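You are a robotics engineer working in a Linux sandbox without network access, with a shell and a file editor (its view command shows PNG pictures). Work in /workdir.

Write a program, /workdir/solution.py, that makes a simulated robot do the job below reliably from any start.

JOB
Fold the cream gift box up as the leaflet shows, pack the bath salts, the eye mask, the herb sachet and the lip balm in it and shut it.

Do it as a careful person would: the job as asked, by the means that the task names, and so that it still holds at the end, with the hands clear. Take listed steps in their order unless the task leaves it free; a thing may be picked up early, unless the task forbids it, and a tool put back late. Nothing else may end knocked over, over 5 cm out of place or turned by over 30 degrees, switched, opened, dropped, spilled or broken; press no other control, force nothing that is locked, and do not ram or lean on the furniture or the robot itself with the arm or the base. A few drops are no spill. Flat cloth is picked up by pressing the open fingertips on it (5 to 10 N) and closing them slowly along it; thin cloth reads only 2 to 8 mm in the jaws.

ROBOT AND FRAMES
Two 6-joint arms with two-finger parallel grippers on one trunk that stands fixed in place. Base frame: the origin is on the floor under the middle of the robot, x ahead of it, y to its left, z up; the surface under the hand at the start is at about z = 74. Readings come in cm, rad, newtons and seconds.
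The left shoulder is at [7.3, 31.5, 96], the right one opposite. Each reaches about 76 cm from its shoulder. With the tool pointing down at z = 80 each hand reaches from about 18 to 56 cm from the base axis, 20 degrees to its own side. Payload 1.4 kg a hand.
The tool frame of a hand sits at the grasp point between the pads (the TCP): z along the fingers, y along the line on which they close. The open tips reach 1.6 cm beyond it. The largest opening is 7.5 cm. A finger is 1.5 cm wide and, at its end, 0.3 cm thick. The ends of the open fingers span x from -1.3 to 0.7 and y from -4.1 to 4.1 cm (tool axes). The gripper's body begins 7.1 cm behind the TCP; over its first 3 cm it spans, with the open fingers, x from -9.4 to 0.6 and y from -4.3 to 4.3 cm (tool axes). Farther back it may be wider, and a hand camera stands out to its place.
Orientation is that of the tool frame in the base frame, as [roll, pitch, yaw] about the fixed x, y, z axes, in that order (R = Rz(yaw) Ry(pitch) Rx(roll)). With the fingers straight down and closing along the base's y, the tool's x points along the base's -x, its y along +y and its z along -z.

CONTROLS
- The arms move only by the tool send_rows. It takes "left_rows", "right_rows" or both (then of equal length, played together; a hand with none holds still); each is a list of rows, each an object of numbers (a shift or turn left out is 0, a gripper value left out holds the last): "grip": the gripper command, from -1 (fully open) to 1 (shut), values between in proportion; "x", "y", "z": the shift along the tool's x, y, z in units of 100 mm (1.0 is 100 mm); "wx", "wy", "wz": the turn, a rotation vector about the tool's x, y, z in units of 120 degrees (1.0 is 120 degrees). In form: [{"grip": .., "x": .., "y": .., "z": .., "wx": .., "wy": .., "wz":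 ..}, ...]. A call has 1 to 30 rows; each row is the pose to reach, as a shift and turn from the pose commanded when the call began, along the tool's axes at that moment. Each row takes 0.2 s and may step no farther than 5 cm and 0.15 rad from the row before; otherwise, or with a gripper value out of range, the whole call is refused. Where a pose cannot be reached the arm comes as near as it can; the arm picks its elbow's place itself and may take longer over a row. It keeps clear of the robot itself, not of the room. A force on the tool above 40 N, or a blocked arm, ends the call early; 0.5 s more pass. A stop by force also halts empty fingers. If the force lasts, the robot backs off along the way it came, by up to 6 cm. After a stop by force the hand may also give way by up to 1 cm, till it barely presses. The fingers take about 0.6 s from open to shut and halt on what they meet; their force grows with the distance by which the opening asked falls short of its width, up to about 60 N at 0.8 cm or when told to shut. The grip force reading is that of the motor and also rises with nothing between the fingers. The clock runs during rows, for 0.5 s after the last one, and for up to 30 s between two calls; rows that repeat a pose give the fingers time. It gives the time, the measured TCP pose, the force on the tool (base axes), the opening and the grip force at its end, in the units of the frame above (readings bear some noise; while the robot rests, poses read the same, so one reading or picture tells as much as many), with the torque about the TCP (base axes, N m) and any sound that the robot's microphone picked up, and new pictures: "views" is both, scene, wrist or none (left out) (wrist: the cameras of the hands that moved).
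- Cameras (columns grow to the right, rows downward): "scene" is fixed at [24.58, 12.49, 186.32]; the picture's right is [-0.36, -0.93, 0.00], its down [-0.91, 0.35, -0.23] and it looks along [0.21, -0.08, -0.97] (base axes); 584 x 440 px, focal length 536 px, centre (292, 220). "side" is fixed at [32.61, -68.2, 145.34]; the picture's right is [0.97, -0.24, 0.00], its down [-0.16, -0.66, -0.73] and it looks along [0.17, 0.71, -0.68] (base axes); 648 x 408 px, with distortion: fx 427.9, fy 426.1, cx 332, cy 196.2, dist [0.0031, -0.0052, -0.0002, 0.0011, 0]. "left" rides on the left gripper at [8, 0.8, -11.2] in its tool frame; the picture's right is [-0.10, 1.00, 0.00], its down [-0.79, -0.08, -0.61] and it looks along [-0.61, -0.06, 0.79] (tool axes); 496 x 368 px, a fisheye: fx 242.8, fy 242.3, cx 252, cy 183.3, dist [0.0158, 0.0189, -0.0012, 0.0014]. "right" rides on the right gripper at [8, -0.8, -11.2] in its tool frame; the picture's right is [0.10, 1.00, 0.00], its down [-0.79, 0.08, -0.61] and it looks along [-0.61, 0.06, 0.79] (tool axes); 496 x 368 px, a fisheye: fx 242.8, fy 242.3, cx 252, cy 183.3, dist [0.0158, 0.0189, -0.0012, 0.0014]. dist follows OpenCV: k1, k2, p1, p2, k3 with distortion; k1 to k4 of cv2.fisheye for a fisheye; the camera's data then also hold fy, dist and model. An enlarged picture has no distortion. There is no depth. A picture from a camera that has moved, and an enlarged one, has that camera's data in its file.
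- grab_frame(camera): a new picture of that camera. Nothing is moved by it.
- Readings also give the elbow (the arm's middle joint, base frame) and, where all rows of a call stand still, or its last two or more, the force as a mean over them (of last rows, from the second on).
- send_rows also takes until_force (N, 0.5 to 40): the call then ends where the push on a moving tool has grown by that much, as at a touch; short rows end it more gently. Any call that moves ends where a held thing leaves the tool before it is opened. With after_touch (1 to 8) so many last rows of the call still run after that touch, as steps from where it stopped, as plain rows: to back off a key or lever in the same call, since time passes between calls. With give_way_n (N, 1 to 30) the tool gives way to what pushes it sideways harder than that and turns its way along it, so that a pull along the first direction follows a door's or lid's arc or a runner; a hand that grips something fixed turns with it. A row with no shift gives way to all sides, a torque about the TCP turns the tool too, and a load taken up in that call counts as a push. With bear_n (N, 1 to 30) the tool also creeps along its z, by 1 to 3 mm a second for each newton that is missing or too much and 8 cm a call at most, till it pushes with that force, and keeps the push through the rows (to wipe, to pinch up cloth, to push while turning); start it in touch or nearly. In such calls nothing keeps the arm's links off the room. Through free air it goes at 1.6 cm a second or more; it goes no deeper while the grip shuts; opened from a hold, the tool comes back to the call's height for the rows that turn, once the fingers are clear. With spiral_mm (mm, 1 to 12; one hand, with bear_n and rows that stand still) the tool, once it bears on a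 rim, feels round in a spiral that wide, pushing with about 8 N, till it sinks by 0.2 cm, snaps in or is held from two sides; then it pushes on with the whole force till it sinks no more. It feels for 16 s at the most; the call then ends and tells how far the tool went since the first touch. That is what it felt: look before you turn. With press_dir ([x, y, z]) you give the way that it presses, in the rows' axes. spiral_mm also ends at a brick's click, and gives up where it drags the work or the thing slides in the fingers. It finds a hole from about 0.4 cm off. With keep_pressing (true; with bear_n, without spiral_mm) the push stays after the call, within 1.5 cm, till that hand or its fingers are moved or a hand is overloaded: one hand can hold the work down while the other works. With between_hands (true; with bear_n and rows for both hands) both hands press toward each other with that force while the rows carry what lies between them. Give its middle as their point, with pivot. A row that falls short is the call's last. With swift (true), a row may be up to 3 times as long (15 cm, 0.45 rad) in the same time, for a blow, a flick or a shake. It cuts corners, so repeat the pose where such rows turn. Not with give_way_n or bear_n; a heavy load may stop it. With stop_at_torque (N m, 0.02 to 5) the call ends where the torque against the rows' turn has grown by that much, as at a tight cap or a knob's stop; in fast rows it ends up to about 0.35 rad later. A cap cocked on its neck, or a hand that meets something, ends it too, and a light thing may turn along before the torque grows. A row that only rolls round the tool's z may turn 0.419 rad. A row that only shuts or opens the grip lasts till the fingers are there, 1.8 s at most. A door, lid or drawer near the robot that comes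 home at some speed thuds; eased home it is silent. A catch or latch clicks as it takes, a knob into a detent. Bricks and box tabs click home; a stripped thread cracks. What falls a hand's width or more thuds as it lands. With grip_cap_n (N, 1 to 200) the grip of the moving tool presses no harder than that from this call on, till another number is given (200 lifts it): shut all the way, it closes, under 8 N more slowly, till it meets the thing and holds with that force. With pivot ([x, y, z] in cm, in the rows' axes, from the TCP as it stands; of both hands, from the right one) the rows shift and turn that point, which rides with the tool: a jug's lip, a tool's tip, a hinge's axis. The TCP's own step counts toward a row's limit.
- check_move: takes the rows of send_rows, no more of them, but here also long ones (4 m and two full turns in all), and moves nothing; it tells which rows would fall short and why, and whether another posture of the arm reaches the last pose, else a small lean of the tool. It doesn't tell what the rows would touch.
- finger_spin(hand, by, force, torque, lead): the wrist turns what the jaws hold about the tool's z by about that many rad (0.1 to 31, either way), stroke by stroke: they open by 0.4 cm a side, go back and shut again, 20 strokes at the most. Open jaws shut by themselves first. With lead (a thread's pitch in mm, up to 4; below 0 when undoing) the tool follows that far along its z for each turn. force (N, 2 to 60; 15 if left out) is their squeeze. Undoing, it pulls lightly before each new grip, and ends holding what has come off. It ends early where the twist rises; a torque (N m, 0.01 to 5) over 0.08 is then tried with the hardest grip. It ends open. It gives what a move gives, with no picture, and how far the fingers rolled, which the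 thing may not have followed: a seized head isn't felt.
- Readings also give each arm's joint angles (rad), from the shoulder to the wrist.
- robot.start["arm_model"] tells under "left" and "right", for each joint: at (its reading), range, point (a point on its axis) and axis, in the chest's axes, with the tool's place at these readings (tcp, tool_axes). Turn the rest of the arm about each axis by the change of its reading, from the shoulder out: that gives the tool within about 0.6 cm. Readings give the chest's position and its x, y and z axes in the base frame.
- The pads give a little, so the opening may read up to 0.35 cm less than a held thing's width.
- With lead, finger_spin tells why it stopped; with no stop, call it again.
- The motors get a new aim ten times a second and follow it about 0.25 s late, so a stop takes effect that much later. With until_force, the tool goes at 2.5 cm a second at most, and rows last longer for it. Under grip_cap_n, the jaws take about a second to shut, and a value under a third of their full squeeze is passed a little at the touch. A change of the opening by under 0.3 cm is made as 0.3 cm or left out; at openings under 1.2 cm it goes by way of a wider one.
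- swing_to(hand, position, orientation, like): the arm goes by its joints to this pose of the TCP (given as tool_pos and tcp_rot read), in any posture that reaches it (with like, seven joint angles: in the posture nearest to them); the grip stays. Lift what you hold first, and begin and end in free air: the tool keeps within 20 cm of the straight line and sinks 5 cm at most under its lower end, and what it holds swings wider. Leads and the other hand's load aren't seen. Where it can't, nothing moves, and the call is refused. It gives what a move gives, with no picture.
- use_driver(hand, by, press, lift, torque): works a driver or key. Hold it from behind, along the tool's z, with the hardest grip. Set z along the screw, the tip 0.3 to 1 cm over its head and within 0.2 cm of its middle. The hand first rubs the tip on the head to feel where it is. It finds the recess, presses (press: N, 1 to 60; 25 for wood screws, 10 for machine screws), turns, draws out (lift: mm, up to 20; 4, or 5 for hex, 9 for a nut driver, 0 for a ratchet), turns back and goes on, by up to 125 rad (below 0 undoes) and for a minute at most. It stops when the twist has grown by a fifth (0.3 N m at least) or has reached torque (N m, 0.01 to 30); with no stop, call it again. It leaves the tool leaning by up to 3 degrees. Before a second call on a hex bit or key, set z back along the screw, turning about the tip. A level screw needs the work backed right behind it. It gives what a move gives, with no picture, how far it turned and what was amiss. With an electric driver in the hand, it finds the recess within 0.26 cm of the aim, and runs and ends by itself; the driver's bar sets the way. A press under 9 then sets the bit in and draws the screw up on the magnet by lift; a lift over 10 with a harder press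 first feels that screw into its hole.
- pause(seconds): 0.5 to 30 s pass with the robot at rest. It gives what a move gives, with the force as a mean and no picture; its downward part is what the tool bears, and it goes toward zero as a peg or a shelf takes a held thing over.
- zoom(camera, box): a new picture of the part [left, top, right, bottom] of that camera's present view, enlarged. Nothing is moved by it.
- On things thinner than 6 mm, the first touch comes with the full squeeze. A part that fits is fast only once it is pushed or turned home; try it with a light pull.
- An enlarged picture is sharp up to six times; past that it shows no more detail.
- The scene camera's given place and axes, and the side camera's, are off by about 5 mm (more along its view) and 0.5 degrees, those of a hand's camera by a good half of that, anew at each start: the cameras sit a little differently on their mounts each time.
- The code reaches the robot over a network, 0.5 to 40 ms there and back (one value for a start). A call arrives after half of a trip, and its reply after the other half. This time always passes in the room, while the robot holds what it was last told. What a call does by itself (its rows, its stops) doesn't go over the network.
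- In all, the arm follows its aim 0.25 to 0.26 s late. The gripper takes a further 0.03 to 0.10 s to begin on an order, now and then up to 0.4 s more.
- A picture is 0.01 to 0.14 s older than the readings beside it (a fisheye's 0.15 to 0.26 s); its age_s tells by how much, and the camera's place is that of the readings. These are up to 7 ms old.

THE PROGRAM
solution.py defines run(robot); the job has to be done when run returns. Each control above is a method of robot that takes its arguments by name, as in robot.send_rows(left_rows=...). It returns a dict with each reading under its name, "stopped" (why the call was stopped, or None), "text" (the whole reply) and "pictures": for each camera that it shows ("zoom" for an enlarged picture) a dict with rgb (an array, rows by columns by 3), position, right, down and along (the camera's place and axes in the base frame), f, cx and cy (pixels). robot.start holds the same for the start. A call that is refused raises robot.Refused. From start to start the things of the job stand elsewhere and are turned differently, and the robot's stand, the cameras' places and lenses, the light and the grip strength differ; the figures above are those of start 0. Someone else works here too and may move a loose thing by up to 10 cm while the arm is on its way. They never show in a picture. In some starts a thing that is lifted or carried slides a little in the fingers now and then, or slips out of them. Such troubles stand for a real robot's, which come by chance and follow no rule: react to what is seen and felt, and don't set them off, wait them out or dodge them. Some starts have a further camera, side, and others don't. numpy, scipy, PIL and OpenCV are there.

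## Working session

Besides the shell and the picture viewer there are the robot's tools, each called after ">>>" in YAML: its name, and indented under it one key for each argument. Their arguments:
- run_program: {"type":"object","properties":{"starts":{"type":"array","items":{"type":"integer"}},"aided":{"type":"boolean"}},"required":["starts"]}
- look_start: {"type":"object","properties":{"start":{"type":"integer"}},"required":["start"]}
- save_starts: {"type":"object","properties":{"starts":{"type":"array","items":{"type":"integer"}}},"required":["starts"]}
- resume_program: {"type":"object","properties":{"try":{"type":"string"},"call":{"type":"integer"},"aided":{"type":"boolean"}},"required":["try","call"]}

Start 0 reads:
clock: 0.0
left_tool_pos: [25.89, 58.48, 95.19]
left_tcp_rot: [3.129, -0.002, -3.136]
left_force: [-0.6, -0.4, 0.3]
left_moment: [-0.02, 0.01, 0.0]
left_width: 7.5
left_finger_force: 0.0
left_joint angles: [-0.86, 0.391, 0.0, 1.466, 1.276, 1.581, -0.855]
left_elbow: [13.88, 39.11, 120.39]
right_tool_pos: [32.75, -7.42, 95.22]
right_tcp_rot: [3.138, 0.011, -3.138]
right_force: [-0.1, -0.3, -0.2]
right_moment: [0.0, 0.0, 0.01]
right_width: 7.5
right_finger_force: 0.0
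right_joint angles: [0.628, 0.431, 0.0, 1.408, 1.293, 1.574, 0.627]
right_elbow: [16.5, -22.3, 119.99]
chest position: [-0.01, 0.01, 95.99]
chest axes: [[1.0, 0.0004, 0.0], [-0.0004, 1.0, 0.0], [0.0, 0.0, 1.0]]
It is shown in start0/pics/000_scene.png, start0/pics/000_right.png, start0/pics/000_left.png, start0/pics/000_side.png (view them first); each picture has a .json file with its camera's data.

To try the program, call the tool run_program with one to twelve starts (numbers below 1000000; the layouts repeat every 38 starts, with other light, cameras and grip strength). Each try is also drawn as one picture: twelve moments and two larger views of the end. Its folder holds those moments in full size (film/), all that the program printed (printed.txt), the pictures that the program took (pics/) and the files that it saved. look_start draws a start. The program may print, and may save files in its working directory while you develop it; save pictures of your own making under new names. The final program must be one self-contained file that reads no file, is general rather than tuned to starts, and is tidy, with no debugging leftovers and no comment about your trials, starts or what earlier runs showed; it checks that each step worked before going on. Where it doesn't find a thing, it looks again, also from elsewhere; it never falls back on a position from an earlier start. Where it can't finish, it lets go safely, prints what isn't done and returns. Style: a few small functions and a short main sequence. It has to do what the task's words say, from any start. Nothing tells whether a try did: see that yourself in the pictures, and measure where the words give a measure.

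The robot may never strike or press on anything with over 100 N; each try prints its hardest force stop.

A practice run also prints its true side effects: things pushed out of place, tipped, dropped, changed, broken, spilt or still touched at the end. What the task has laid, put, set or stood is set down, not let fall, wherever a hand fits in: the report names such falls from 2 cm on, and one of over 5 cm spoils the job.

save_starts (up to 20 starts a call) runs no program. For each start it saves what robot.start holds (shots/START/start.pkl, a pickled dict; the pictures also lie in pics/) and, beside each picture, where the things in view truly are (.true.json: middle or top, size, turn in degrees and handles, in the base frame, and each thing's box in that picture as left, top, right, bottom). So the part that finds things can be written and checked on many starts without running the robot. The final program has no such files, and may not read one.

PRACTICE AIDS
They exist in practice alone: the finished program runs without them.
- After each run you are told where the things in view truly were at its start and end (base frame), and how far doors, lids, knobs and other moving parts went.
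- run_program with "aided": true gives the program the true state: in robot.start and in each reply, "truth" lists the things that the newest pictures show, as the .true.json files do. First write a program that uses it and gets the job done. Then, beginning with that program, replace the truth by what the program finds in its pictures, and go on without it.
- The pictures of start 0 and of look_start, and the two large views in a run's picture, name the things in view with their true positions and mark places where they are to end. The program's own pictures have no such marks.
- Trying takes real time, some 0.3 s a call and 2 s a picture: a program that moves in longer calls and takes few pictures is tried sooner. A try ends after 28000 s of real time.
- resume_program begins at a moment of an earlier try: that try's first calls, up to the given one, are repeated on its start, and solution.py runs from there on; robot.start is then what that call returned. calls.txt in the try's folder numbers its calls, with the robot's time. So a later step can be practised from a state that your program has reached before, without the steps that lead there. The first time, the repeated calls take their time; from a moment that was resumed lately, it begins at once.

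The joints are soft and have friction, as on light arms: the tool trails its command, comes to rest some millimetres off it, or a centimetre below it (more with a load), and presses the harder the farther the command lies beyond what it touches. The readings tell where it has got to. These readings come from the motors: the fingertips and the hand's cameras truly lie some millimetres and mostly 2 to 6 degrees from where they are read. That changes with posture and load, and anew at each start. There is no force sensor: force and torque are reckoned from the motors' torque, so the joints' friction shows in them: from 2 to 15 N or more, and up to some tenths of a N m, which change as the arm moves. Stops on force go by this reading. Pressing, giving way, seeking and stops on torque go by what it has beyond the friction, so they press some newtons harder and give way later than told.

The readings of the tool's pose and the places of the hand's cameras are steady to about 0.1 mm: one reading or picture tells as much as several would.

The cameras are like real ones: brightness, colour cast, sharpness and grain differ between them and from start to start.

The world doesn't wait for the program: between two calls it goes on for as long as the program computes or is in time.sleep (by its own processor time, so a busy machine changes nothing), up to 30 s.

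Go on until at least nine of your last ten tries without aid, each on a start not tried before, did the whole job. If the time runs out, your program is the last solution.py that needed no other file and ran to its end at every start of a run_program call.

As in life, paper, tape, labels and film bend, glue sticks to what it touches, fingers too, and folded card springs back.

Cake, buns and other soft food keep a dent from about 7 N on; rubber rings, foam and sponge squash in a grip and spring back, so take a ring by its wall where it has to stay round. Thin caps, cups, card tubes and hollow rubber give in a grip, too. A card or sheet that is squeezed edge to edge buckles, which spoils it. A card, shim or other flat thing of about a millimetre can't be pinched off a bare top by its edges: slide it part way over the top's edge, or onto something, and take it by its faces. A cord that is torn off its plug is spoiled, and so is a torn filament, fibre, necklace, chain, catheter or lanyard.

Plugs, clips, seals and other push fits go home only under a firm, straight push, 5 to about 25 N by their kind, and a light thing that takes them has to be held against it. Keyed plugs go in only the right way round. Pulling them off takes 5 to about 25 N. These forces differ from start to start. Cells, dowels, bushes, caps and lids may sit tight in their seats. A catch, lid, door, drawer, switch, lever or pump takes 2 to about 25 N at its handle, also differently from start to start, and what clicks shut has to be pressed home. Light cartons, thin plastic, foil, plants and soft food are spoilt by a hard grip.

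```bash
cd /workdir; ls -laR . | head -50; for f in start0/pics/*.json; do echo $f; cat $f; echo; done; nproc; free -g; python3 -V
```

```text
.:
total 16
drwxr-xr-x  4 agent agent 4096 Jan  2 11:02 .
drwxr-xr-x 22 root  root  4096 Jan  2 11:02 ..
drwxr-xr-x  2 agent agent 4096 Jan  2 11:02 pics
drwxr-xr-x  3 agent agent 4096 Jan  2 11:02 start0

./pics:
total 8
drwxr-xr-x 2 agent agent 4096 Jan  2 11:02 .
drwxr-xr-x 4 agent agent 4096 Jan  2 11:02 ..

./start0:
total 12
drwxr-xr-x 3 agent agent 4096 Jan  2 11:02 .
drwxr-xr-x 4 agent agent 4096 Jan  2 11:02 ..
drwxr-xr-x 2 agent agent 4096 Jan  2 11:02 pics

./start0/pics:
total 1196
drwxr-xr-x 2 agent agent   4096 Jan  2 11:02 .
drwxr-xr-x 3 agent agent   4096 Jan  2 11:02 ..
-rw-r--r-- 1 agent agent    272 Jan  1  1970 000_left.json
-rw-r--r-- 1 agent agent 299408 Jan  1  1970 000_left.png
-rw-r--r-- 1 agent agent    269 Jan  1  1970 000_right.json
-rw-r--r-- 1 agent agent 249010 Jan  1  1970 000_right.png
-rw-r--r-- 1 agent agent    196 Jan  1  1970 000_scene.json
-rw-r--r-- 1 agent agent 310409 Jan  1  1970 000_scene.png
-rw-r--r-- 1 agent agent    274 Jan  1  1970 000_side.json
-rw-r--r-- 1 agent agent 333471 Jan  1  1970 000_side.png
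start0/pics/000_left.json
{"position": [17.79, 59.07, 106.34], "right": [0.0938, 0.9955, 0.0128], "down": [0.7879, -0.082, 0.6103], "along": [0.6087, -0.0472, -0.7921], "f": 242.8, "cx": 252.0, "cy": 183.3, "fy": 242.3, "dist": [0.0158, 0.0189, -0.0012, 0.0014], "model": "fisheye", "age_s": 0.183}
start0/pics/000_right.json
{"position": [24.63, -8.3, 106.25], "right": [-0.0993, 0.995, 0.002], "down": [0.7802, 0.0766, 0.6209], "along": [0.6177, 0.0632, -0.7839], "f": 242.8, "cx": 252.0, "cy": 183.3, "fy": 242.3, "dist": [0.0158, 0.0189, -0.0012, 0.0014], "model": "fisheye", "age_s": 0.158}
start0/pics/000_scene.json
{"position": [24.58, 12.49, 186.32], "right": [-0.3642, -0.9313, 0.0], "down": [-0.9064, 0.3544, -0.2297], "along": [0.2139, -0.0837, -0.9733], "f": 536.4, "cx": 292.0, "cy": 220.0, "age_s": 0.04}
start0/pics/000_side.json
{"position": [32.61, -68.2, 145.34], "right": [0.9718, -0.2358, 0.0], "down": [-0.1613, -0.6649, -0.7293], "along": [0.172, 0.7088, -0.6842], "f": 427.9, "cx": 332.0, "cy": 196.2, "fy": 426.1, "dist": [0.0031, -0.0052, -0.0002, 0.0011, 0], "model": "radial", "age_s": 0.032}
2
               total        used        free      shared  buff/cache   available
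Mem:               3           0           3           0           0           3
Swap:              0           0           0
Python 3.13.15
```

View /workdir/start0/pics/000_scene.png

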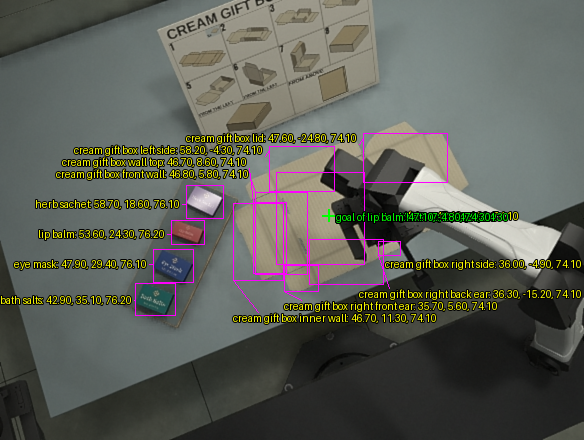

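View /workdir/start0/pics/000_right.png

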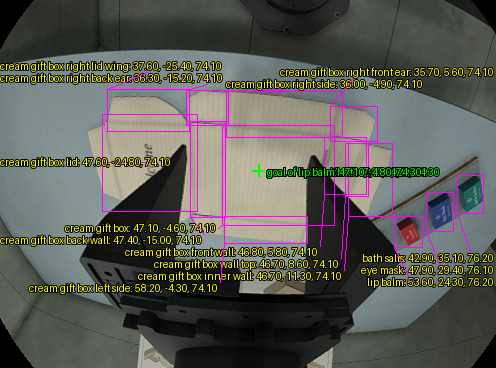

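View /workdir/start0/pics/000_left.png

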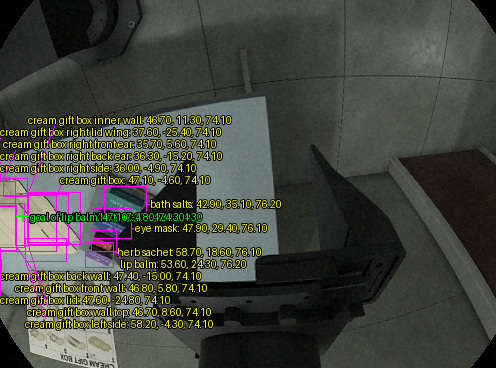

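View /workdir/start0/pics/000_side.png

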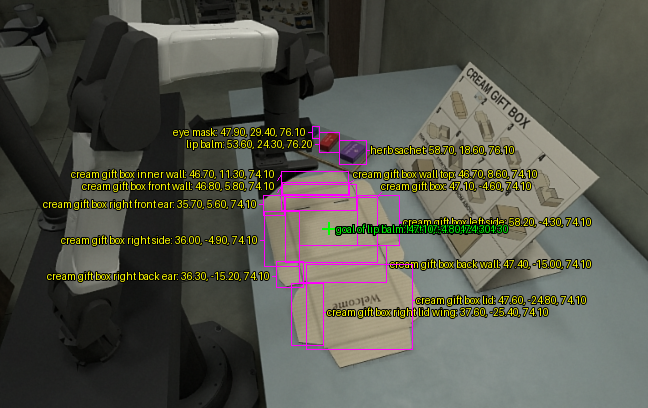

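>>> save_starts:
  starts: [0,1,2,3,4,5,6,7,8,9,10,11,12,13,14,15,16,17,18,19]

```text
shots/0: start.pkl, pics/000_scene.true.json, pics/000_right.true.json, pics/000_left.true.json, pics/000_side.true.json
shots/1: start.pkl, pics/000_scene.true.json, pics/000_right.true.json, pics/000_left.true.json, pics/000_side.true.json
shots/2: start.pkl, pics/000_scene.true.json, pics/000_right.true.json, pics/000_left.true.json, pics/000_side.true.json
shots/3: start.pkl, pics/000_scene.true.json, pics/000_right.true.json, pics/000_left.true.json, pics/000_side.true.json
shots/4: start.pkl, pics/000_scene.true.json, pics/000_right.true.json, pics/000_left.true.json, pics/000_side.true.json
shots/5: start.pkl, pics/000_scene.true.json, pics/000_right.true.json, pics/000_left.true.json, pics/000_side.true.json
shots/6: start.pkl, pics/000_scene.true.json, pics/000_right.true.json, pics/000_left.true.json, pics/000_side.true.json
shots/7: start.pkl, pics/000_scene.true.json, pics/000_right.true.json, pics/000_left.true.json, pics/000_side.true.json
shots/8: start.pkl, pics/000_scene.true.json, pics/000_right.true.json, pics/000_left.true.json, pics/000_side.true.json
shots/9: start.pkl, pics/000_scene.true.json, pics/000_right.true.json, pics/000_left.true.json, pics/000_side.true.json
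shots/10: start.pkl, pics/000_scene.true.json, pics/000_right.true.json, pics/000_left.true.json, pics/000_side.true.json
shots/11: start.pkl, pics/000_scene.true.json, pics/000_right.true.json, pics/000_left.true.json, pics/000_side.true.json
shots/12: start.pkl, pics/000_scene.true.json, pics/000_right.true.json, pics/000_left.true.json, pics/000_side.true.json
shots/13: start.pkl, pics/000_scene.true.json, pics/000_right.true.json, pics/000_left.true.json, pics/000_side.true.json
shots/14: start.pkl, pics/000_scene.true.json, pics/000_right.true.json, pics/000_left.true.json, pics/000_side.true.json
shots/15: start.pkl, pics/000_scene.true.json, pics/000_right.true.json, pics/000_left.true.json, pics/000_side.true.json
shots/16: start.pkl, pics/000_scene.true.json, pics/000_right.true.json, pics/000_left.true.json, pics/000_side.true.json
shots/17: start.pkl, pics/000_scene.true.json, pics/000_right.true.json, pics/000_left.true.json, pics/000_side.true.json
shots/18: start.pkl, pics/000_scene.true.json, pics/000_right.true.json, pics/000_left.true.json, pics/000_side.true.json
shots/19: start.pkl, pics/000_scene.true.json, pics/000_right.true.json, pics/000_left.true.json, pics/000_side.true.json
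```

>>> save_starts:
  starts: [20,21,22,23,24,25,26,27,28,29,30,31,32,33,34,35,36,37]

```text
shots/20: start.pkl, pics/000_scene.true.json, pics/000_right.true.json, pics/000_left.true.json, pics/000_side.true.json
shots/21: start.pkl, pics/000_scene.true.json, pics/000_right.true.json, pics/000_left.true.json, pics/000_side.true.json
shots/22: start.pkl, pics/000_scene.true.json, pics/000_right.true.json, pics/000_left.true.json, pics/000_side.true.json
shots/23: start.pkl, pics/000_scene.true.json, pics/000_right.true.json, pics/000_left.true.json, pics/000_side.true.json
shots/24: start.pkl, pics/000_scene.true.json, pics/000_right.true.json, pics/000_left.true.json, pics/000_side.true.json
shots/25: start.pkl, pics/000_scene.true.json, pics/000_right.true.json, pics/000_left.true.json, pics/000_side.true.json
shots/26: start.pkl, pics/000_scene.true.json, pics/000_right.true.json, pics/000_left.true.json, pics/000_side.true.json
shots/27: start.pkl, pics/000_scene.true.json, pics/000_right.true.json, pics/000_left.true.json, pics/000_side.true.json
shots/28: start.pkl, pics/000_scene.true.json, pics/000_right.true.json, pics/000_left.true.json, pics/000_side.true.json
shots/29: start.pkl, pics/000_scene.true.json, pics/000_right.true.json, pics/000_left.true.json, pics/000_side.true.json
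shots/30: start.pkl, pics/000_scene.true.json, pics/000_right.true.json, pics/000_left.true.json, pics/000_side.true.json
shots/31: start.pkl, pics/000_scene.true.json, pics/000_right.true.json, pics/000_left.true.json, pics/000_side.true.json
shots/32: start.pkl, pics/000_scene.true.json, pics/000_right.true.json, pics/000_left.true.json, pics/000_side.true.json
shots/33: start.pkl, pics/000_scene.true.json, pics/000_right.true.json, pics/000_left.true.json, pics/000_side.true.json
shots/34: start.pkl, pics/000_scene.true.json, pics/000_right.true.json, pics/000_left.true.json, pics/000_side.true.json
shots/35: start.pkl, pics/000_scene.true.json, pics/000_right.true.json, pics/000_left.true.json, pics/000_side.true.json
shots/36: start.pkl, pics/000_scene.true.json, pics/000_right.true.json, pics/000_left.true.json, pics/000_side.true.json
shots/37: start.pkl, pics/000_scene.true.json, pics/000_right.true.json, pics/000_left.true.json, pics/000_side.true.json
```

```bash
cd /workdir; ls shots/0 shots/0/pics; cat shots/0/pics/000_scene.true.json; echo; python3 -c "
import pickle
d=pickle.load(open('shots/0/start.pkl','rb'))
for k,v in d.items():
    if k=='pictures':
        for c,p in v.items(): print(c,{a:(b if a!='rgb' else b.shape) for a,b in p.items()})
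    else: print(k,repr(v))
"; pip list 2>/dev/null
```

```text
shots/0:
pics
start.pkl

shots/0/pics:
000_left.json
000_left.png
000_left.true.json
000_right.json
000_right.png
000_right.true.json
000_scene.json
000_scene.png
000_scene.true.json
000_side.json
000_side.png
000_side.true.json
{"time_s": 0.0, "things": [{"name": "cream gift box", "centre": [47.1, -4.6, 74.1], "size": [17.3, 15.8, 0.3], "yaw": -178.0, "tilt": 0, "foot_top_z": [74.0, 74.3], "box": [276, 172, 364, 264]}, {"name": "bath salts", "centre": [42.9, 35.1, 76.2], "size": [6.6, 4.4, 2.0], "yaw": -132.0, "tilt": 0, "foot_top_z": [75.2, 77.2], "box": [135, 283, 175, 315]}, {"name": "cream gift box inside", "top": [47.1, -4.8, 74.3], "size": [14.6, 12.1], "yaw": -178.0}, {"name": "eye mask", "centre": [47.9, 29.4, 76.1], "size": [7.0, 4.2, 1.8], "yaw": -137.0, "tilt": 0, "foot_top_z": [75.2, 77.0], "box": [153, 249, 193, 282]}, {"name": "herb sachet", "centre": [58.7, 18.6, 76.1], "size": [6.4, 4.4, 1.8], "yaw": -138.0, "tilt": 0, "foot_top_z": [75.2, 77.0], "box": [186, 185, 223, 218]}, {"name": "lip balm", "centre": [53.6, 24.3, 76.2], "size": [6.2, 3.0, 2.0], "yaw": -131.0, "tilt": 0, "foot_top_z": [75.2, 77.2], "box": [171, 220, 204, 244]}, {"name": "cream gift box right side", "centre": [36.0, -4.9, 74.1], "moves": "turns", "axis": [-0.03, 1.0, 0.0], "pivot": [38.4, -4.8, 74.1], "now": 0.0, "shut_open": [90.0, 0.0], "box": [309, 239, 383, 284]}, {"name": "cream gift box right back ear", "centre": [36.3, -15.2, 74.1], "handles": [[36.8, -17.3, 74.1]], "moves": "turns", "axis": [-1.0, -0.03, 0.0], "pivot": [36.1, -12.5, 74.1], "now": 0.0, "shut_open": [90.0, 0.0], "box": [378, 241, 400, 255]}, {"name": "cream gift box right front ear", "centre": [35.7, 5.6, 74.1], "handles": [[36.1, 7.9, 74.1]], "moves":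 "turns", "axis": [1.0, 0.03, 0.0], "pivot": [35.7, 2.7, 74.1], "now": -0.0, "shut_open": [90.0, 0.0], "box": [284, 265, 318, 291]}, {"name": "cream gift box back wall", "centre": [47.4, -15.0, 74.1], "moves": "turns", "axis": [-1.0, -0.03, 0.0], "pivot": [47.3, -12.5, 74.1], "now": -0.0, "shut_open": [90.0, 0.0]}, {"name": "cream gift box right lid wing", "centre": [37.6, -25.4, 74.1], "handles": [[36.2, -26.6, 74.1]], "moves": "turns", "axis": [-0.03, 1.0, 0.0], "pivot": [39.4, -25.1, 74.1], "now": 0.0, "shut_open": [90.0, 0.0]}, {"name": "cream gift box front wall", "centre": [46.8, 5.8, 74.1], "moves": "turns", "axis": [1.0, 0.03, 0.0], "pivot": [46.9, 3.3, 74.1], "now": -0.0, "shut_open": [90.0, 0.0], "box": [255, 192, 307, 274]}, {"name": "cream gift box lid", "centre": [47.6, -24.8, 74.1], "moves": "turns", "axis": [-1.0, -0.03, 0.0], "pivot": [47.4, -17.4, 74.1], "now": 0.0, "shut_open": [90.0, 0.0], "box": [363, 133, 447, 182]}, {"name": "cream gift box wall top", "centre": [46.7, 8.6, 74.1], "moves": "turns", "axis": [1.0, 0.03, 0.0], "pivot": [46.7, 8.2, 74.1], "now": -0.0, "shut_open": [90.0, 0.0], "box": [253, 202, 286, 273]}, {"name": "cream gift box inner wall", "centre": [46.7, 11.3, 74.1], "handles": [[46.6, 12.9, 74.1]], "moves": "turns", "axis": [1.0, 0.03, 0.0], "pivot": [46.7, 8.9, 74.1], "now": 0.0, "shut_open": [90.0, 0.0], "box": [233, 203, 283, 280]}, {"name": "cream gift box left side", "centre": [58.2, -4.3, 74.1], "moves": "turns", "axis": [0.03, -1.0, 0.0], "pivot": [55.7, -4.4, 74.1], "now": 0.0, "shut_open": [90.0, 0.0], "box": [269, 146, 334, 191]}]}
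stopped None
text 'clock: 0.0\nleft_tool_pos: [25.89, 58.48, 95.19]\nleft_tcp_rot: [3.129, -0.002, -3.136]\nleft_force: [-0.6, -0.4, 0.3]\nleft_moment: [-0.02, 0.01, 0.0]\nleft_width: 7.5\nleft_finger_force: 0.0\nleft_joint angles: [-0.86, 0.391, 0.0, 1.466, 1.276, 1.581, -0.855]\nleft_elbow: [13.88, 39.11, 120.39]\nright_tool_pos: [32.75, -7.42, 95.22]\nright_tcp_rot: [3.138, 0.011, -3.138]\nright_force: [-0.1, -0.3, -0.2]\nright_moment: [0.0, 0.0, 0.01]\nright_width: 7.5\nright_finger_force: 0.0\nright_joint angles: [0.628, 0.431, 0.0, 1.408, 1.293, 1.574, 0.627]\nright_elbow: [16.5, -22.3, 119.99]\nchest position: [-0.01, 0.01, 95.99]\nchest axes: [[1.0, 0.0004, 0.0], [-0.0004, 1.0, 0.0], [0.0, 0.0, 1.0]]'
clock 0.0
left_tool_pos [25.89, 58.48, 95.19]
left_tcp_rot [3.129, -0.002, -3.136]
left_force [-0.6, -0.4, 0.3]
left_moment [-0.02, 0.01, 0.0]
left_width 7.5
left_finger_force 0.0
left_joint angles [-0.86, 0.391, 0.0, 1.466, 1.276, 1.581, -0.855]
left_elbow [13.88, 39.11, 120.39]
right_tool_pos [32.75, -7.42, 95.22]
right_tcp_rot [3.138, 0.011, -3.138]
right_force [-0.1, -0.3, -0.2]
right_moment [0.0, 0.0, 0.01]
right_width 7.5
right_finger_force 0.0
right_joint angles [0.628, 0.431, 0.0, 1.408, 1.293, 1.574, 0.627]
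right_elbow [16.5, -22.3, 119.99]
chest position [-0.01, 0.01, 95.99]
chest axes [[1.0, 0.0004, 0.0], [-0.0004, 1.0, 0.0], [0.0, 0.0, 1.0]]
scene {'position': array([ 24.58,  12.49, 186.32]), 'right': array([-0.3642, -0.9313,  0.    ]), 'down': array([-0.9064,  0.3544, -0.2297]), 'along': array([ 0.2139, -0.0837, -0.9733]), 'f': 536.4, 'cx': 292.0, 'cy': 220.0, 'age_s': 0.04, 'rgb': (440, 584, 3)}
right {'position': array([ 24.63,  -8.3 , 106.25]), 'right': array([-0.0993,  0.995 ,  0.002 ]), 'down': array([0.7802, 0.0766, 0.6209]), 'along': array([ 0.6177,  0.0632, -0.7839]), 'f': 242.8, 'cx': 252.0, 'cy': 183.3, 'fy': 242.3, 'dist': array([ 0.0158,  0.0189, -0.0012,  0.0014]), 'model': 'fisheye', 'age_s': 0.158, 'rgb': (368, 496, 3)}
left {'position': array([ 17.79,  59.07, 106.34]), 'right': array([0.0938, 0.9955, 0.0128]), 'down': array([ 0.7879, -0.082 ,  0.6103]), 'along': array([ 0.6087, -0.0472, -0.7921]), 'f': 242.8, 'cx': 252.0, 'cy': 183.3, 'fy': 242.3, 'dist': array([ 0.0158,  0.0189, -0.0012,  0.0014]), 'model': 'fisheye', 'age_s': 0.183, 'rgb': (368, 496, 3)}
side {'position': array([ 32.61, -68.2 , 145.34]), 'right': array([ 0.9718, -0.2358,  0.    ]), 'down': array([-0.1613, -0.6649, -0.7293]), 'along': array([ 0.172 ,  0.7088, -0.6842]), 'f': 427.9, 'cx': 332.0, 'cy': 196.2, 'fy': 426.1, 'dist': array([ 0.0031, -0.0052, -0.0002,  0.0011,  0.    ]), 'model': 'radial', 'age_s': 0.032, 'rgb': (408, 648, 3)}
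arm_model {'left': {'at': [-0.86045, 0.39113, 0.0, 1.46677, 1.27549, 1.58057, -0.85591], 'range': [[-2.58309, 3.01942], [-1.53589, 2.05949], [0.0, 0.0], [0.03491, 3.05433], [-1.53589, 1.53589], [0.03491, 3.10669], [-2.05949, 2.05949]], 'point': [[6.0, 30.0, -4.09], [7.31, 31.51, 0.0], [7.31, 31.51, 0.0], [13.87, 39.14, 24.41], [30.3, 58.24, 23.22], [32.92, 61.29, 15.85], [30.33, 58.34, 12.29]], 'axis': [[0.0, 0.0, -1.0], [-0.7581, 0.6522, 0.0], [0.0, 0.0, 0.0], [-0.7581, 0.6522, 0.0], [-0.7581, 0.6522, 0.0], [0.6521, 0.7581, 0.0082], [0.002, -0.0126, 0.9999]], 'slides': [False, False, False, False, False, False, False], 'tcp': [25.91, 58.48, -0.8], 'tool_axes': [[-1.0, -0.0046, 0.002], [-0.0045, 0.9999, 0.0126], [-0.002, 0.0126, -0.9999]]}, 'right': {'at': [0.62849, 0.4311, 0.0, 1.40761, 1.29346, 1.57429, 0.62588], 'range': [[-2.58309, 3.01942], [-1.53589, 2.05949], [0.0, 0.0], [0.03491, 3.05433], [-1.53589, 1.53589], [0.03491, 3.10669], [-2.05949, 2.05949]], 'point': [[6.0, -30.0, -4.09], [7.62, -28.82, 0.0], [7.62, -28.82, 0.0], [16.54, -22.34, 23.99], [36.93, -7.51, 23.29], [40.19, -5.15, 15.92], [37.03, -7.46, 12.36]], 'axis': [[0.0, 0.0, 1.0], [-0.588, 0.8089, 0.0], [0.0, 0.0, 0.0], [-0.588, 0.8089, 0.0], [-0.588, 0.8089, 0.0], [-0.8088, -0.588, -0.0095], [0.0097, 0.0028, -0.9999]], 'slides': [False, False, False, False, False, False, False], 'tcp': [32.75, -7.44, -0.79], 'tool_axes': [[-1.0, -0.0026, -0.0097], [-0.0026, 1.0, 0.0027], [0.0097, 0.0028, -0.9999]]}}
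```

```bash
cd /workdir; mkdir -p tools v; cat > tools/mont.py <<'EOF'
import sys, cv2, numpy as np
def mont(files, out, cols=3, scale=1.0, labels=None):
    ims=[cv2.imread(f) if isinstance(f,str) else f for f in files]
    h=max(i.shape[0] for i in ims); w=max(i.shape[1] for i in ims)
    rows=(len(ims)+cols-1)//cols
    M=np.zeros((rows*h,cols*w,3),np.uint8)
    for k,i in enumerate(ims):
        r,c=divmod(k,cols)
        M[r*h:r*h+i.shape[0],c*w:c*w+i.shape[1]]=i
        t=labels[k] if labels else (files[k][-28:] if isinstance(files[k],str) else str(k))
        cv2.putText(M,t,(c*w+3,r*h+14),cv2.FONT_HERSHEY_SIMPLEX,0.45,(0,255,255),1)
    if scale!=1: M=cv2.resize(M,None,fx=scale,fy=scale,interpolation=cv2.INTER_AREA if scale<1 else cv2.INTER_CUBIC)
    cv2.imwrite(out,M)
if __name__=='__main__':
    mont(sys.argv[4:],sys.argv[1],int(sys.argv[2]),float(sys.argv[3]))
EOF
python3 tools/mont.py v/a.png 3 1 shots/{0,1,2,3,4,5,6,7,8}/pics/000_scene.png
python3 - <<'EOF'
import json
for s in range(38):
    T={}
    for c in ['scene','right','left','side']:
        try:
            for t in json.load(open(f'/workdir/shots/{s}/pics/000_{c}.true.json'))['things']: T[t['name']]=t
        except Exception as e: print(s,c,'none')
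    b=[t for n,t in T.items() if n.endswith('gift box')]
    print(s,[(t['name'],t['centre'],t['size'],t['yaw']) for t in b])
    print('     ',[(n,t['centre'],t['size'],t['yaw']) for n,t in T.items() if 'gift box' not in n])
EOF
```

```text
0 [('cream gift box', [47.1, -4.6, 74.1], [17.3, 15.8, 0.3], -178.0)]
      [('bath salts', [42.9, 35.1, 76.2], [6.6, 4.4, 2.0], -132.0), ('eye mask', [47.9, 29.4, 76.1], [7.0, 4.2, 1.8], -137.0), ('herb sachet', [58.7, 18.6, 76.1], [6.4, 4.4, 1.8], -138.0), ('lip balm', [53.6, 24.3, 76.2], [6.2, 3.0, 2.0], -131.0)]
1 [('cream gift box', [46.4, -1.6, 74.1], [17.3, 15.8, 0.3], 158.0)]
      [('bath salts', [39.4, 26.1, 76.2], [6.6, 4.4, 2.0], -96.0), ('eye mask', [46.9, 24.5, 76.1], [7.0, 4.2, 1.8], -101.0), ('herb sachet', [61.9, 22.1, 76.1], [6.4, 4.4, 1.8], -102.0), ('lip balm', [54.4, 23.7, 76.2], [6.2, 3.0, 2.0], -95.0), ('gift board', [50.7, 24.3, 74.6], [13.0, 30.0, 1.2], -99.0)]
2 [('cream gift box', [36.0, -15.1, 74.1], [17.3, 15.8, 0.3], -164.0)]
      [('bath salts', [57.3, 29.4, 76.2], [6.6, 4.4, 2.0], 161.0), ('eye mask', [54.1, 22.5, 76.1], [7.0, 4.2, 1.8], 156.0), ('herb sachet', [48.6, 8.4, 76.1], [6.4, 4.4, 1.8], 155.0), ('lip balm', [51.7, 15.3, 76.2], [6.2, 3.0, 2.0], 162.0)]
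3 [('cream gift box', [48.0, -33.9, 74.1], [17.3, 15.8, 0.3], 162.0)]
      [('bath salts', [39.9, 4.1, 76.2], [6.6, 4.4, 2.0], -27.0), ('eye mask', [44.0, 10.5, 76.1], [7.0, 4.2, 1.8], -32.0), ('herb sachet', [51.5, 23.8, 76.1], [6.4, 4.4, 1.8], -33.0), ('lip balm', [47.4, 17.3, 76.2], [6.2, 3.0, 2.0], -26.0)]
4 [('cream gift box', [52.8, -7.5, 74.1], [17.3, 15.8, 0.3], 157.0)]
      [('bath salts', [52.0, 25.0, 76.2], [6.6, 4.4, 2.0], -54.0), ('eye mask', [58.6, 28.8, 76.1], [7.0, 4.2, 1.8], -59.0), ('herb sachet', [71.4, 37.0, 76.1], [6.4, 4.4, 1.8], -60.0), ('lip balm', [64.8, 33.2, 76.2], [6.2, 3.0, 2.0], -53.0), ('gift board', [61.6, 31.2, 74.6], [13.0, 30.0, 1.2], -57.0)]
5 [('cream gift box', [42.6, -17.1, 74.1], [17.3, 15.8, 0.3], 142.0)]
      [('bath salts', [56.5, 17.0, 76.2], [6.6, 4.4, 2.0], 76.0), ('eye mask', [49.3, 19.6, 76.1], [7.0, 4.2, 1.8], 71.0), ('herb sachet', [34.8, 24.0, 76.1], [6.4, 4.4, 1.8], 70.0), ('lip balm', [41.9, 21.4, 76.2], [6.2, 3.0, 2.0], 77.0)]
6 [('cream gift box', [40.0, -19.8, 74.1], [17.3, 15.8, 0.3], 164.0)]
      [('bath salts', [53.9, 15.9, 76.2], [6.6, 4.4, 2.0], 100.0), ('eye mask', [46.4, 15.3, 76.1], [7.0, 4.2, 1.8], 95.0), ('herb sachet', [31.3, 13.4, 76.1], [6.4, 4.4, 1.8], 94.0), ('lip balm', [38.9, 14.0, 76.2], [6.2, 3.0, 2.0], 101.0), ('gift board', [42.6, 14.5, 74.6], [13.0, 30.0, 1.2], 97.0)]
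7 [('cream gift box', [51.0, -16.0, 74.1], [17.3, 15.8, 0.3], 176.0)]
      [('bath salts', [51.1, 16.9, 76.2], [6.6, 4.4, 2.0], -62.0), ('eye mask', [58.2, 19.8, 76.1], [7.0, 4.2, 1.8], -67.0), ('herb sachet', [71.9, 26.2, 76.1], [6.4, 4.4, 1.8], -68.0), ('lip balm', [64.9, 23.4, 76.2], [6.2, 3.0, 2.0], -61.0)]
8 [('cream gift box', [29.3, -6.5, 74.1], [17.3, 15.8, 0.3], 177.0)]
      [('bath salts', [62.2, 38.1, 76.2], [6.6, 4.4, 2.0], 126.0), ('eye mask', [55.5, 34.3, 76.1], [7.0, 4.2, 1.8], 121.0), ('herb sachet', [42.7, 26.1, 76.1], [6.4, 4.4, 1.8], 120.0), ('lip balm', [49.3, 29.9, 76.2], [6.2, 3.0, 2.0], 127.0)]
9 [('cream gift box', [49.5, -14.8, 74.1], [17.3, 15.8, 0.3], -143.0)]
      [('bath salts', [50.3, 33.1, 76.2], [6.6, 4.4, 2.0], -176.0), ('eye mask', [50.0, 25.5, 76.1], [7.0, 4.2, 1.8], 179.0), ('herb sachet', [50.2, 10.3, 76.1], [6.4, 4.4, 1.8], 178.0), ('lip balm', [50.5, 17.9, 76.2], [6.2, 3.0, 2.0], -175.0), ('gift board', [50.5, 21.7, 74.6], [13.0, 30.0, 1.2], -179.0)]
10 [('cream gift box', [42.8, -19.5, 74.1], [17.3, 15.8, 0.3], -176.0)]
      [('bath salts', [58.3, 3.0, 76.2], [6.6, 4.4, 2.0], 45.0), ('eye mask', [53.5, 8.9, 76.1], [7.0, 4.2, 1.8], 40.0), ('herb sachet', [43.3, 20.1, 76.1], [6.4, 4.4, 1.8], 39.0), ('lip balm', [48.1, 14.2, 76.2], [6.2, 3.0, 2.0], 46.0), ('gift board', [50.6, 11.4, 74.6], [13.0, 30.0, 1.2], 42.0)]
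11 [('cream gift box', [33.0, -10.9, 74.1], [17.3, 15.8, 0.3], 165.0)]
      [('bath salts', [34.1, 39.1, 76.2], [6.6, 4.4, 2.0], -174.0), ('eye mask', [34.0, 31.5, 76.1], [7.0, 4.2, 1.8], -179.0), ('herb sachet', [34.8, 16.3, 76.1], [6.4, 4.4, 1.8], 180.0), ('lip balm', [34.8, 23.9, 76.2], [6.2, 3.0, 2.0], -173.0), ('gift board', [34.6, 27.7, 74.6], [13.0, 30.0, 1.2], -177.0)]
12 [('cream gift box', [45.4, -19.2, 74.1], [17.3, 15.8, 0.3], 169.0)]
      [('bath salts', [37.4, 13.2, 76.2], [6.6, 4.4, 2.0], -76.0), ('eye mask', [44.9, 14.3, 76.1], [7.0, 4.2, 1.8], -81.0), ('herb sachet', [59.9, 17.2, 76.1], [6.4, 4.4, 1.8], -82.0), ('lip balm', [52.3, 16.1, 76.2], [6.2, 3.0, 2.0], -75.0), ('gift board', [48.6, 15.4, 74.6], [13.0, 30.0, 1.2], -79.0)]
13 [('cream gift box', [43.2, -8.8, 74.1], [17.3, 15.8, 0.3], -178.0)]
      [('bath salts', [74.2, 24.4, 76.2], [6.6, 4.4, 2.0], 116.0), ('eye mask', [67.0, 21.8, 76.1], [7.0, 4.2, 1.8], 111.0), ('herb sachet', [53.1, 15.7, 76.1], [6.4, 4.4, 1.8], 110.0), ('lip balm', [60.2, 18.4, 76.2], [6.2, 3.0, 2.0], 117.0)]
14 [('cream gift box', [35.9, -18.1, 74.1], [17.3, 15.8, 0.3], -176.0)]
      [('bath salts', [63.8, 8.5, 76.2], [6.6, 4.4, 2.0], 78.0), ('eye mask', [56.6, 10.9, 76.1], [7.0, 4.2, 1.8], 73.0), ('herb sachet', [41.9, 14.9, 76.1], [6.4, 4.4, 1.8], 72.0), ('lip balm', [49.1, 12.5, 76.2], [6.2, 3.0, 2.0], 79.0)]
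15 [('cream gift box', [41.4, -5.6, 74.1], [17.3, 15.8, 0.3], 176.0)]
      [('bath salts', [44.3, 23.8, 76.2], [6.6, 4.4, 2.0], -63.0), ('eye mask', [51.4, 26.5, 76.1], [7.0, 4.2, 1.8], -68.0), ('herb sachet', [65.3, 32.7, 76.1], [6.4, 4.4, 1.8], -69.0), ('lip balm', [58.2, 30.0, 76.2], [6.2, 3.0, 2.0], -62.0), ('gift board', [54.7, 28.4, 74.6], [13.0, 30.0, 1.2], -66.0)]
16 [('cream gift box', [45.7, -14.6, 74.1], [17.3, 15.8, 0.3], 173.0)]
      [('bath salts', [65.8, 10.7, 76.2], [6.6, 4.4, 2.0], 49.0), ('eye mask', [60.7, 16.2, 76.1], [7.0, 4.2, 1.8], 44.0), ('herb sachet', [49.8, 26.8, 76.1], [6.4, 4.4, 1.8], 43.0), ('lip balm', [54.9, 21.3, 76.2], [6.2, 3.0, 2.0], 50.0)]
17 [('cream gift box', [38.4, -18.6, 74.1], [17.3, 15.8, 0.3], -159.0)]
      [('bath salts', [35.7, 18.9, 76.2], [6.6, 4.4, 2.0], -98.0), ('eye mask', [43.1, 17.1, 76.1], [7.0, 4.2, 1.8], -103.0), ('herb sachet', [58.0, 14.1, 76.1], [6.4, 4.4, 1.8], -104.0), ('lip balm', [50.7, 16.0, 76.2], [6.2, 3.0, 2.0], -97.0), ('gift board', [46.9, 16.7, 74.6], [13.0, 30.0, 1.2], -101.0)]
18 [('cream gift box', [46.5, -20.7, 74.1], [17.3, 15.8, 0.3], -165.0)]
      [('bath salts', [61.2, 27.7, 76.2], [6.6, 4.4, 2.0], 174.0), ('eye mask', [59.7, 20.2, 76.1], [7.0, 4.2, 1.8], 169.0), ('herb sachet', [57.4, 5.2, 76.1], [6.4, 4.4, 1.8], 168.0), ('lip balm', [58.9, 12.6, 76.2], [6.2, 3.0, 2.0], 175.0)]
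19 [('cream gift box', [48.1, -12.8, 74.1], [17.3, 15.8, 0.3], -166.0)]
      [('bath salts', [47.6, 37.9, 76.2], [6.6, 4.4, 2.0], -173.0), ('eye mask', [47.8, 30.3, 76.1], [7.0, 4.2, 1.8], -178.0), ('herb sachet', [48.8, 15.1, 76.1], [6.4, 4.4, 1.8], -179.0), ('lip balm', [48.7, 22.7, 76.2], [6.2, 3.0, 2.0], -172.0), ('gift board', [48.4, 26.5, 74.6], [13.0, 30.0, 1.2], -176.0)]
20 [('cream gift box', [42.8, -7.9, 74.1], [17.3, 15.8, 0.3], 158.0)]
      [('bath salts', [52.2, 38.7, 76.2], [6.6, 4.4, 2.0], -142.0), ('eye mask', [56.2, 32.2, 76.1], [7.0, 4.2, 1.8], -147.0), ('herb sachet', [64.9, 19.7, 76.1], [6.4, 4.4, 1.8], -148.0), ('lip balm', [60.8, 26.2, 76.2], [6.2, 3.0, 2.0], -141.0)]
21 [('cream gift box', [43.5, -28.6, 74.1], [17.3, 15.8, 0.3], 171.0)]
      [('bath salts', [52.9, 0.2, 76.2], [6.6, 4.4, 2.0], 19.0), ('eye mask', [51.2, 7.6, 76.1], [7.0, 4.2, 1.8], 14.0), ('herb sachet', [46.8, 22.1, 76.1], [6.4, 4.4, 1.8], 13.0), ('lip balm', [48.6, 14.7, 76.2], [6.2, 3.0, 2.0], 20.0)]
22 [('cream gift box', [43.4, -2.5, 74.1], [17.3, 15.8, 0.3], 170.0)]
      [('bath salts', [50.8, 22.8, 76.2], [6.6, 4.4, 2.0], 41.0), ('eye mask', [46.4, 29.1, 76.1], [7.0, 4.2, 1.8], 36.0), ('herb sachet', [37.1, 41.1, 76.1], [6.4, 4.4, 1.8], 35.0), ('lip balm', [41.5, 34.8, 76.2], [6.2, 3.0, 2.0], 42.0), ('gift board', [43.8, 31.8, 74.6], [13.0, 30.0, 1.2], 38.0)]
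23 [('cream gift box', [53.4, -23.9, 74.1], [17.3, 15.8, 0.3], 165.0)]
      [('bath salts', [68.0, 2.0, 76.2], [6.6, 4.4, 2.0], 13.0), ('eye mask', [67.1, 9.5, 76.1], [7.0, 4.2, 1.8], 8.0), ('herb sachet', [64.4, 24.5, 76.1], [6.4, 4.4, 1.8], 7.0), ('lip balm', [65.3, 16.9, 76.2], [6.2, 3.0, 2.0], 14.0)]
24 [('cream gift box', [53.6, -25.0, 74.1], [17.3, 15.8, 0.3], 148.0)]
      [('bath salts', [50.0, 8.5, 76.2], [6.6, 4.4, 2.0], -87.0), ('eye mask', [57.6, 8.2, 76.1], [7.0, 4.2, 1.8], -92.0), ('herb sachet', [72.8, 8.2, 76.1], [6.4, 4.4, 1.8], -93.0), ('lip balm', [65.2, 8.6, 76.2], [6.2, 3.0, 2.0], -86.0)]
25 [('cream gift box', [38.9, -16.5, 74.1], [17.3, 15.8, 0.3], 156.0)]
      [('bath salts', [46.3, 12.8, 76.2], [6.6, 4.4, 2.0], 64.0), ('eye mask', [39.9, 16.9, 76.1], [7.0, 4.2, 1.8], 59.0), ('herb sachet', [26.7, 24.4, 76.1], [6.4, 4.4, 1.8], 58.0), ('lip balm', [33.1, 20.3, 76.2], [6.2, 3.0, 2.0], 65.0), ('gift board', [36.4, 18.4, 74.6], [13.0, 30.0, 1.2], 61.0)]
26 [('cream gift box', [51.0, -20.1, 74.1], [17.3, 15.8, 0.3], 146.0)]
      [('bath salts', [60.3, 7.8, 76.2], [6.6, 4.4, 2.0], 44.0), ('eye mask', [55.5, 13.7, 76.1], [7.0, 4.2, 1.8], 39.0), ('herb sachet', [45.5, 25.1, 76.1], [6.4, 4.4, 1.8], 38.0), ('lip balm', [50.2, 19.2, 76.2], [6.2, 3.0, 2.0], 45.0), ('gift board', [52.7, 16.3, 74.6], [13.0, 30.0, 1.2], 41.0)]
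27 [('cream gift box', [35.2, -18.2, 74.1], [17.3, 15.8, 0.3], 172.0)]
      [('bath salts', [32.5, 29.2, 76.2], [6.6, 4.4, 2.0], -164.0), ('eye mask', [33.8, 21.7, 76.1], [7.0, 4.2, 1.8], -169.0), ('herb sachet', [37.3, 6.9, 76.1], [6.4, 4.4, 1.8], -170.0), ('lip balm', [35.9, 14.4, 76.2], [6.2, 3.0, 2.0], -163.0), ('gift board', [35.1, 18.1, 74.6], [13.0, 30.0, 1.2], -167.0)]
28 [('cream gift box', [47.2, -3.9, 74.1], [17.3, 15.8, 0.3], 174.0)]
      [('bath salts', [41.8, 20.5, 76.2], [6.6, 4.4, 2.0], -20.0), ('eye mask', [45.2, 27.3, 76.1], [7.0, 4.2, 1.8], -25.0), ('herb sachet', [51.2, 41.3, 76.1], [6.4, 4.4, 1.8], -26.0), ('lip balm', [47.8, 34.5, 76.2], [6.2, 3.0, 2.0], -19.0), ('gift board', [46.3, 31.0, 74.6], [13.0, 30.0, 1.2], -23.0)]
29 [('cream gift box', [35.6, -18.7, 74.1], [17.3, 15.8, 0.3], -175.0)]
      [('bath salts', [34.0, 14.2, 76.2], [6.6, 4.4, 2.0], -88.0), ('eye mask', [41.6, 13.7, 76.1], [7.0, 4.2, 1.8], -93.0), ('herb sachet', [56.8, 13.4, 76.1], [6.4, 4.4, 1.8], -94.0), ('lip balm', [49.2, 13.9, 76.2], [6.2, 3.0, 2.0], -87.0), ('gift board', [45.4, 14.0, 74.6], [13.0, 30.0, 1.2], -91.0)]
30 [('cream gift box', [47.5, -8.5, 74.1], [17.3, 15.8, 0.3], 164.0)]
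      [('bath salts', [53.5, 19.5, 76.2], [6.6, 4.4, 2.0], 46.0), ('eye mask', [48.6, 25.3, 76.1], [7.0, 4.2, 1.8], 41.0), ('herb sachet', [38.3, 36.5, 76.1], [6.4, 4.4, 1.8], 40.0), ('lip balm', [43.2, 30.7, 76.2], [6.2, 3.0, 2.0], 47.0), ('gift board', [45.8, 27.9, 74.6], [13.0, 30.0, 1.2], 43.0)]
31 [('cream gift box', [52.5, -17.9, 74.1], [17.3, 15.8, 0.3], 39.0)]
      [('bath salts', [50.3, 17.3, 76.2], [6.6, 4.4, 2.0], -81.0), ('eye mask', [57.9, 17.7, 76.1], [7.0, 4.2, 1.8], -86.0), ('herb sachet', [73.0, 19.3, 76.1], [6.4, 4.4, 1.8], -87.0), ('lip balm', [65.4, 18.9, 76.2], [6.2, 3.0, 2.0], -80.0)]
32 [('cream gift box', [41.0, -9.7, 74.1], [17.3, 15.8, 0.3], -145.0)]
      [('bath salts', [43.7, 38.2, 76.2], [6.6, 4.4, 2.0], -146.0), ('eye mask', [47.3, 31.5, 76.1], [7.0, 4.2, 1.8], -151.0), ('herb sachet', [55.2, 18.5, 76.1], [6.4, 4.4, 1.8], -152.0), ('lip balm', [51.6, 25.2, 76.2], [6.2, 3.0, 2.0], -145.0), ('gift board', [49.6, 28.4, 74.6], [13.0, 30.0, 1.2], -149.0)]
33 [('cream gift box', [45.6, -23.3, 74.1], [17.3, 15.8, 0.3], -176.0)]
      [('bath salts', [63.3, 19.8, 76.2], [6.6, 4.4, 2.0], 69.0), ('eye mask', [56.4, 23.2, 76.1], [7.0, 4.2, 1.8], 64.0), ('herb sachet', [42.5, 29.2, 76.1], [6.4, 4.4, 1.8], 63.0), ('lip balm', [49.3, 25.8, 76.2], [6.2, 3.0, 2.0], 70.0), ('gift board', [52.8, 24.3, 74.6], [13.0, 30.0, 1.2], 66.0)]
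34 [('cream gift box', [43.6, -20.2, 74.1], [17.3, 15.8, 0.3], 176.0)]
      [('bath salts', [54.1, 27.1, 76.2], [6.6, 4.4, 2.0], 138.0), ('eye mask', [48.4, 22.0, 76.1], [7.0, 4.2, 1.8], 133.0), ('herb sachet', [37.6, 11.3, 76.1], [6.4, 4.4, 1.8], 132.0), ('lip balm', [43.3, 16.4, 76.2], [6.2, 3.0, 2.0], 139.0), ('gift board', [46.0, 19.0, 74.6], [13.0, 30.0, 1.2], 135.0)]
35 [('cream gift box', [42.0, -22.7, 74.1], [17.3, 15.8, 0.3], 145.0)]
      [('bath salts', [34.1, 30.8, 76.2], [6.6, 4.4, 2.0], -132.0), ('eye mask', [39.1, 25.2, 76.1], [7.0, 4.2, 1.8], -137.0), ('herb sachet', [49.8, 14.4, 76.1], [6.4, 4.4, 1.8], -138.0), ('lip balm', [44.8, 20.0, 76.2], [6.2, 3.0, 2.0], -131.0), ('gift board', [42.1, 22.7, 74.6], [13.0, 30.0, 1.2], -135.0)]
36 [('cream gift box', [46.5, -4.2, 74.1], [17.3, 15.8, 0.3], 163.0)]
      [('bath salts', [62.4, 18.2, 76.2], [6.6, 4.4, 2.0], 35.0), ('eye mask', [58.8, 24.9, 76.1], [7.0, 4.2, 1.8], 30.0), ('herb sachet', [50.7, 37.8, 76.1], [6.4, 4.4, 1.8], 29.0), ('lip balm', [54.4, 31.1, 76.2], [6.2, 3.0, 2.0], 36.0), ('gift board', [56.4, 27.9, 74.6], [13.0, 30.0, 1.2], 32.0)]
37 [('cream gift box', [34.3, -6.1, 74.1], [17.3, 15.8, 0.3], 176.0)]
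      [('bath salts', [38.8, 39.3, 76.2], [6.6, 4.4, 2.0], -179.0), ('eye mask', [38.2, 31.7, 76.1], [7.0, 4.2, 1.8], 176.0), ('herb sachet', [37.7, 16.5, 76.1], [6.4, 4.4, 1.8], 175.0), ('lip balm', [38.3, 24.1, 76.2], [6.2, 3.0, 2.0], -178.0), ('gift board', [38.4, 27.9, 74.6], [13.0, 30.0, 1.2], 178.0)]
```

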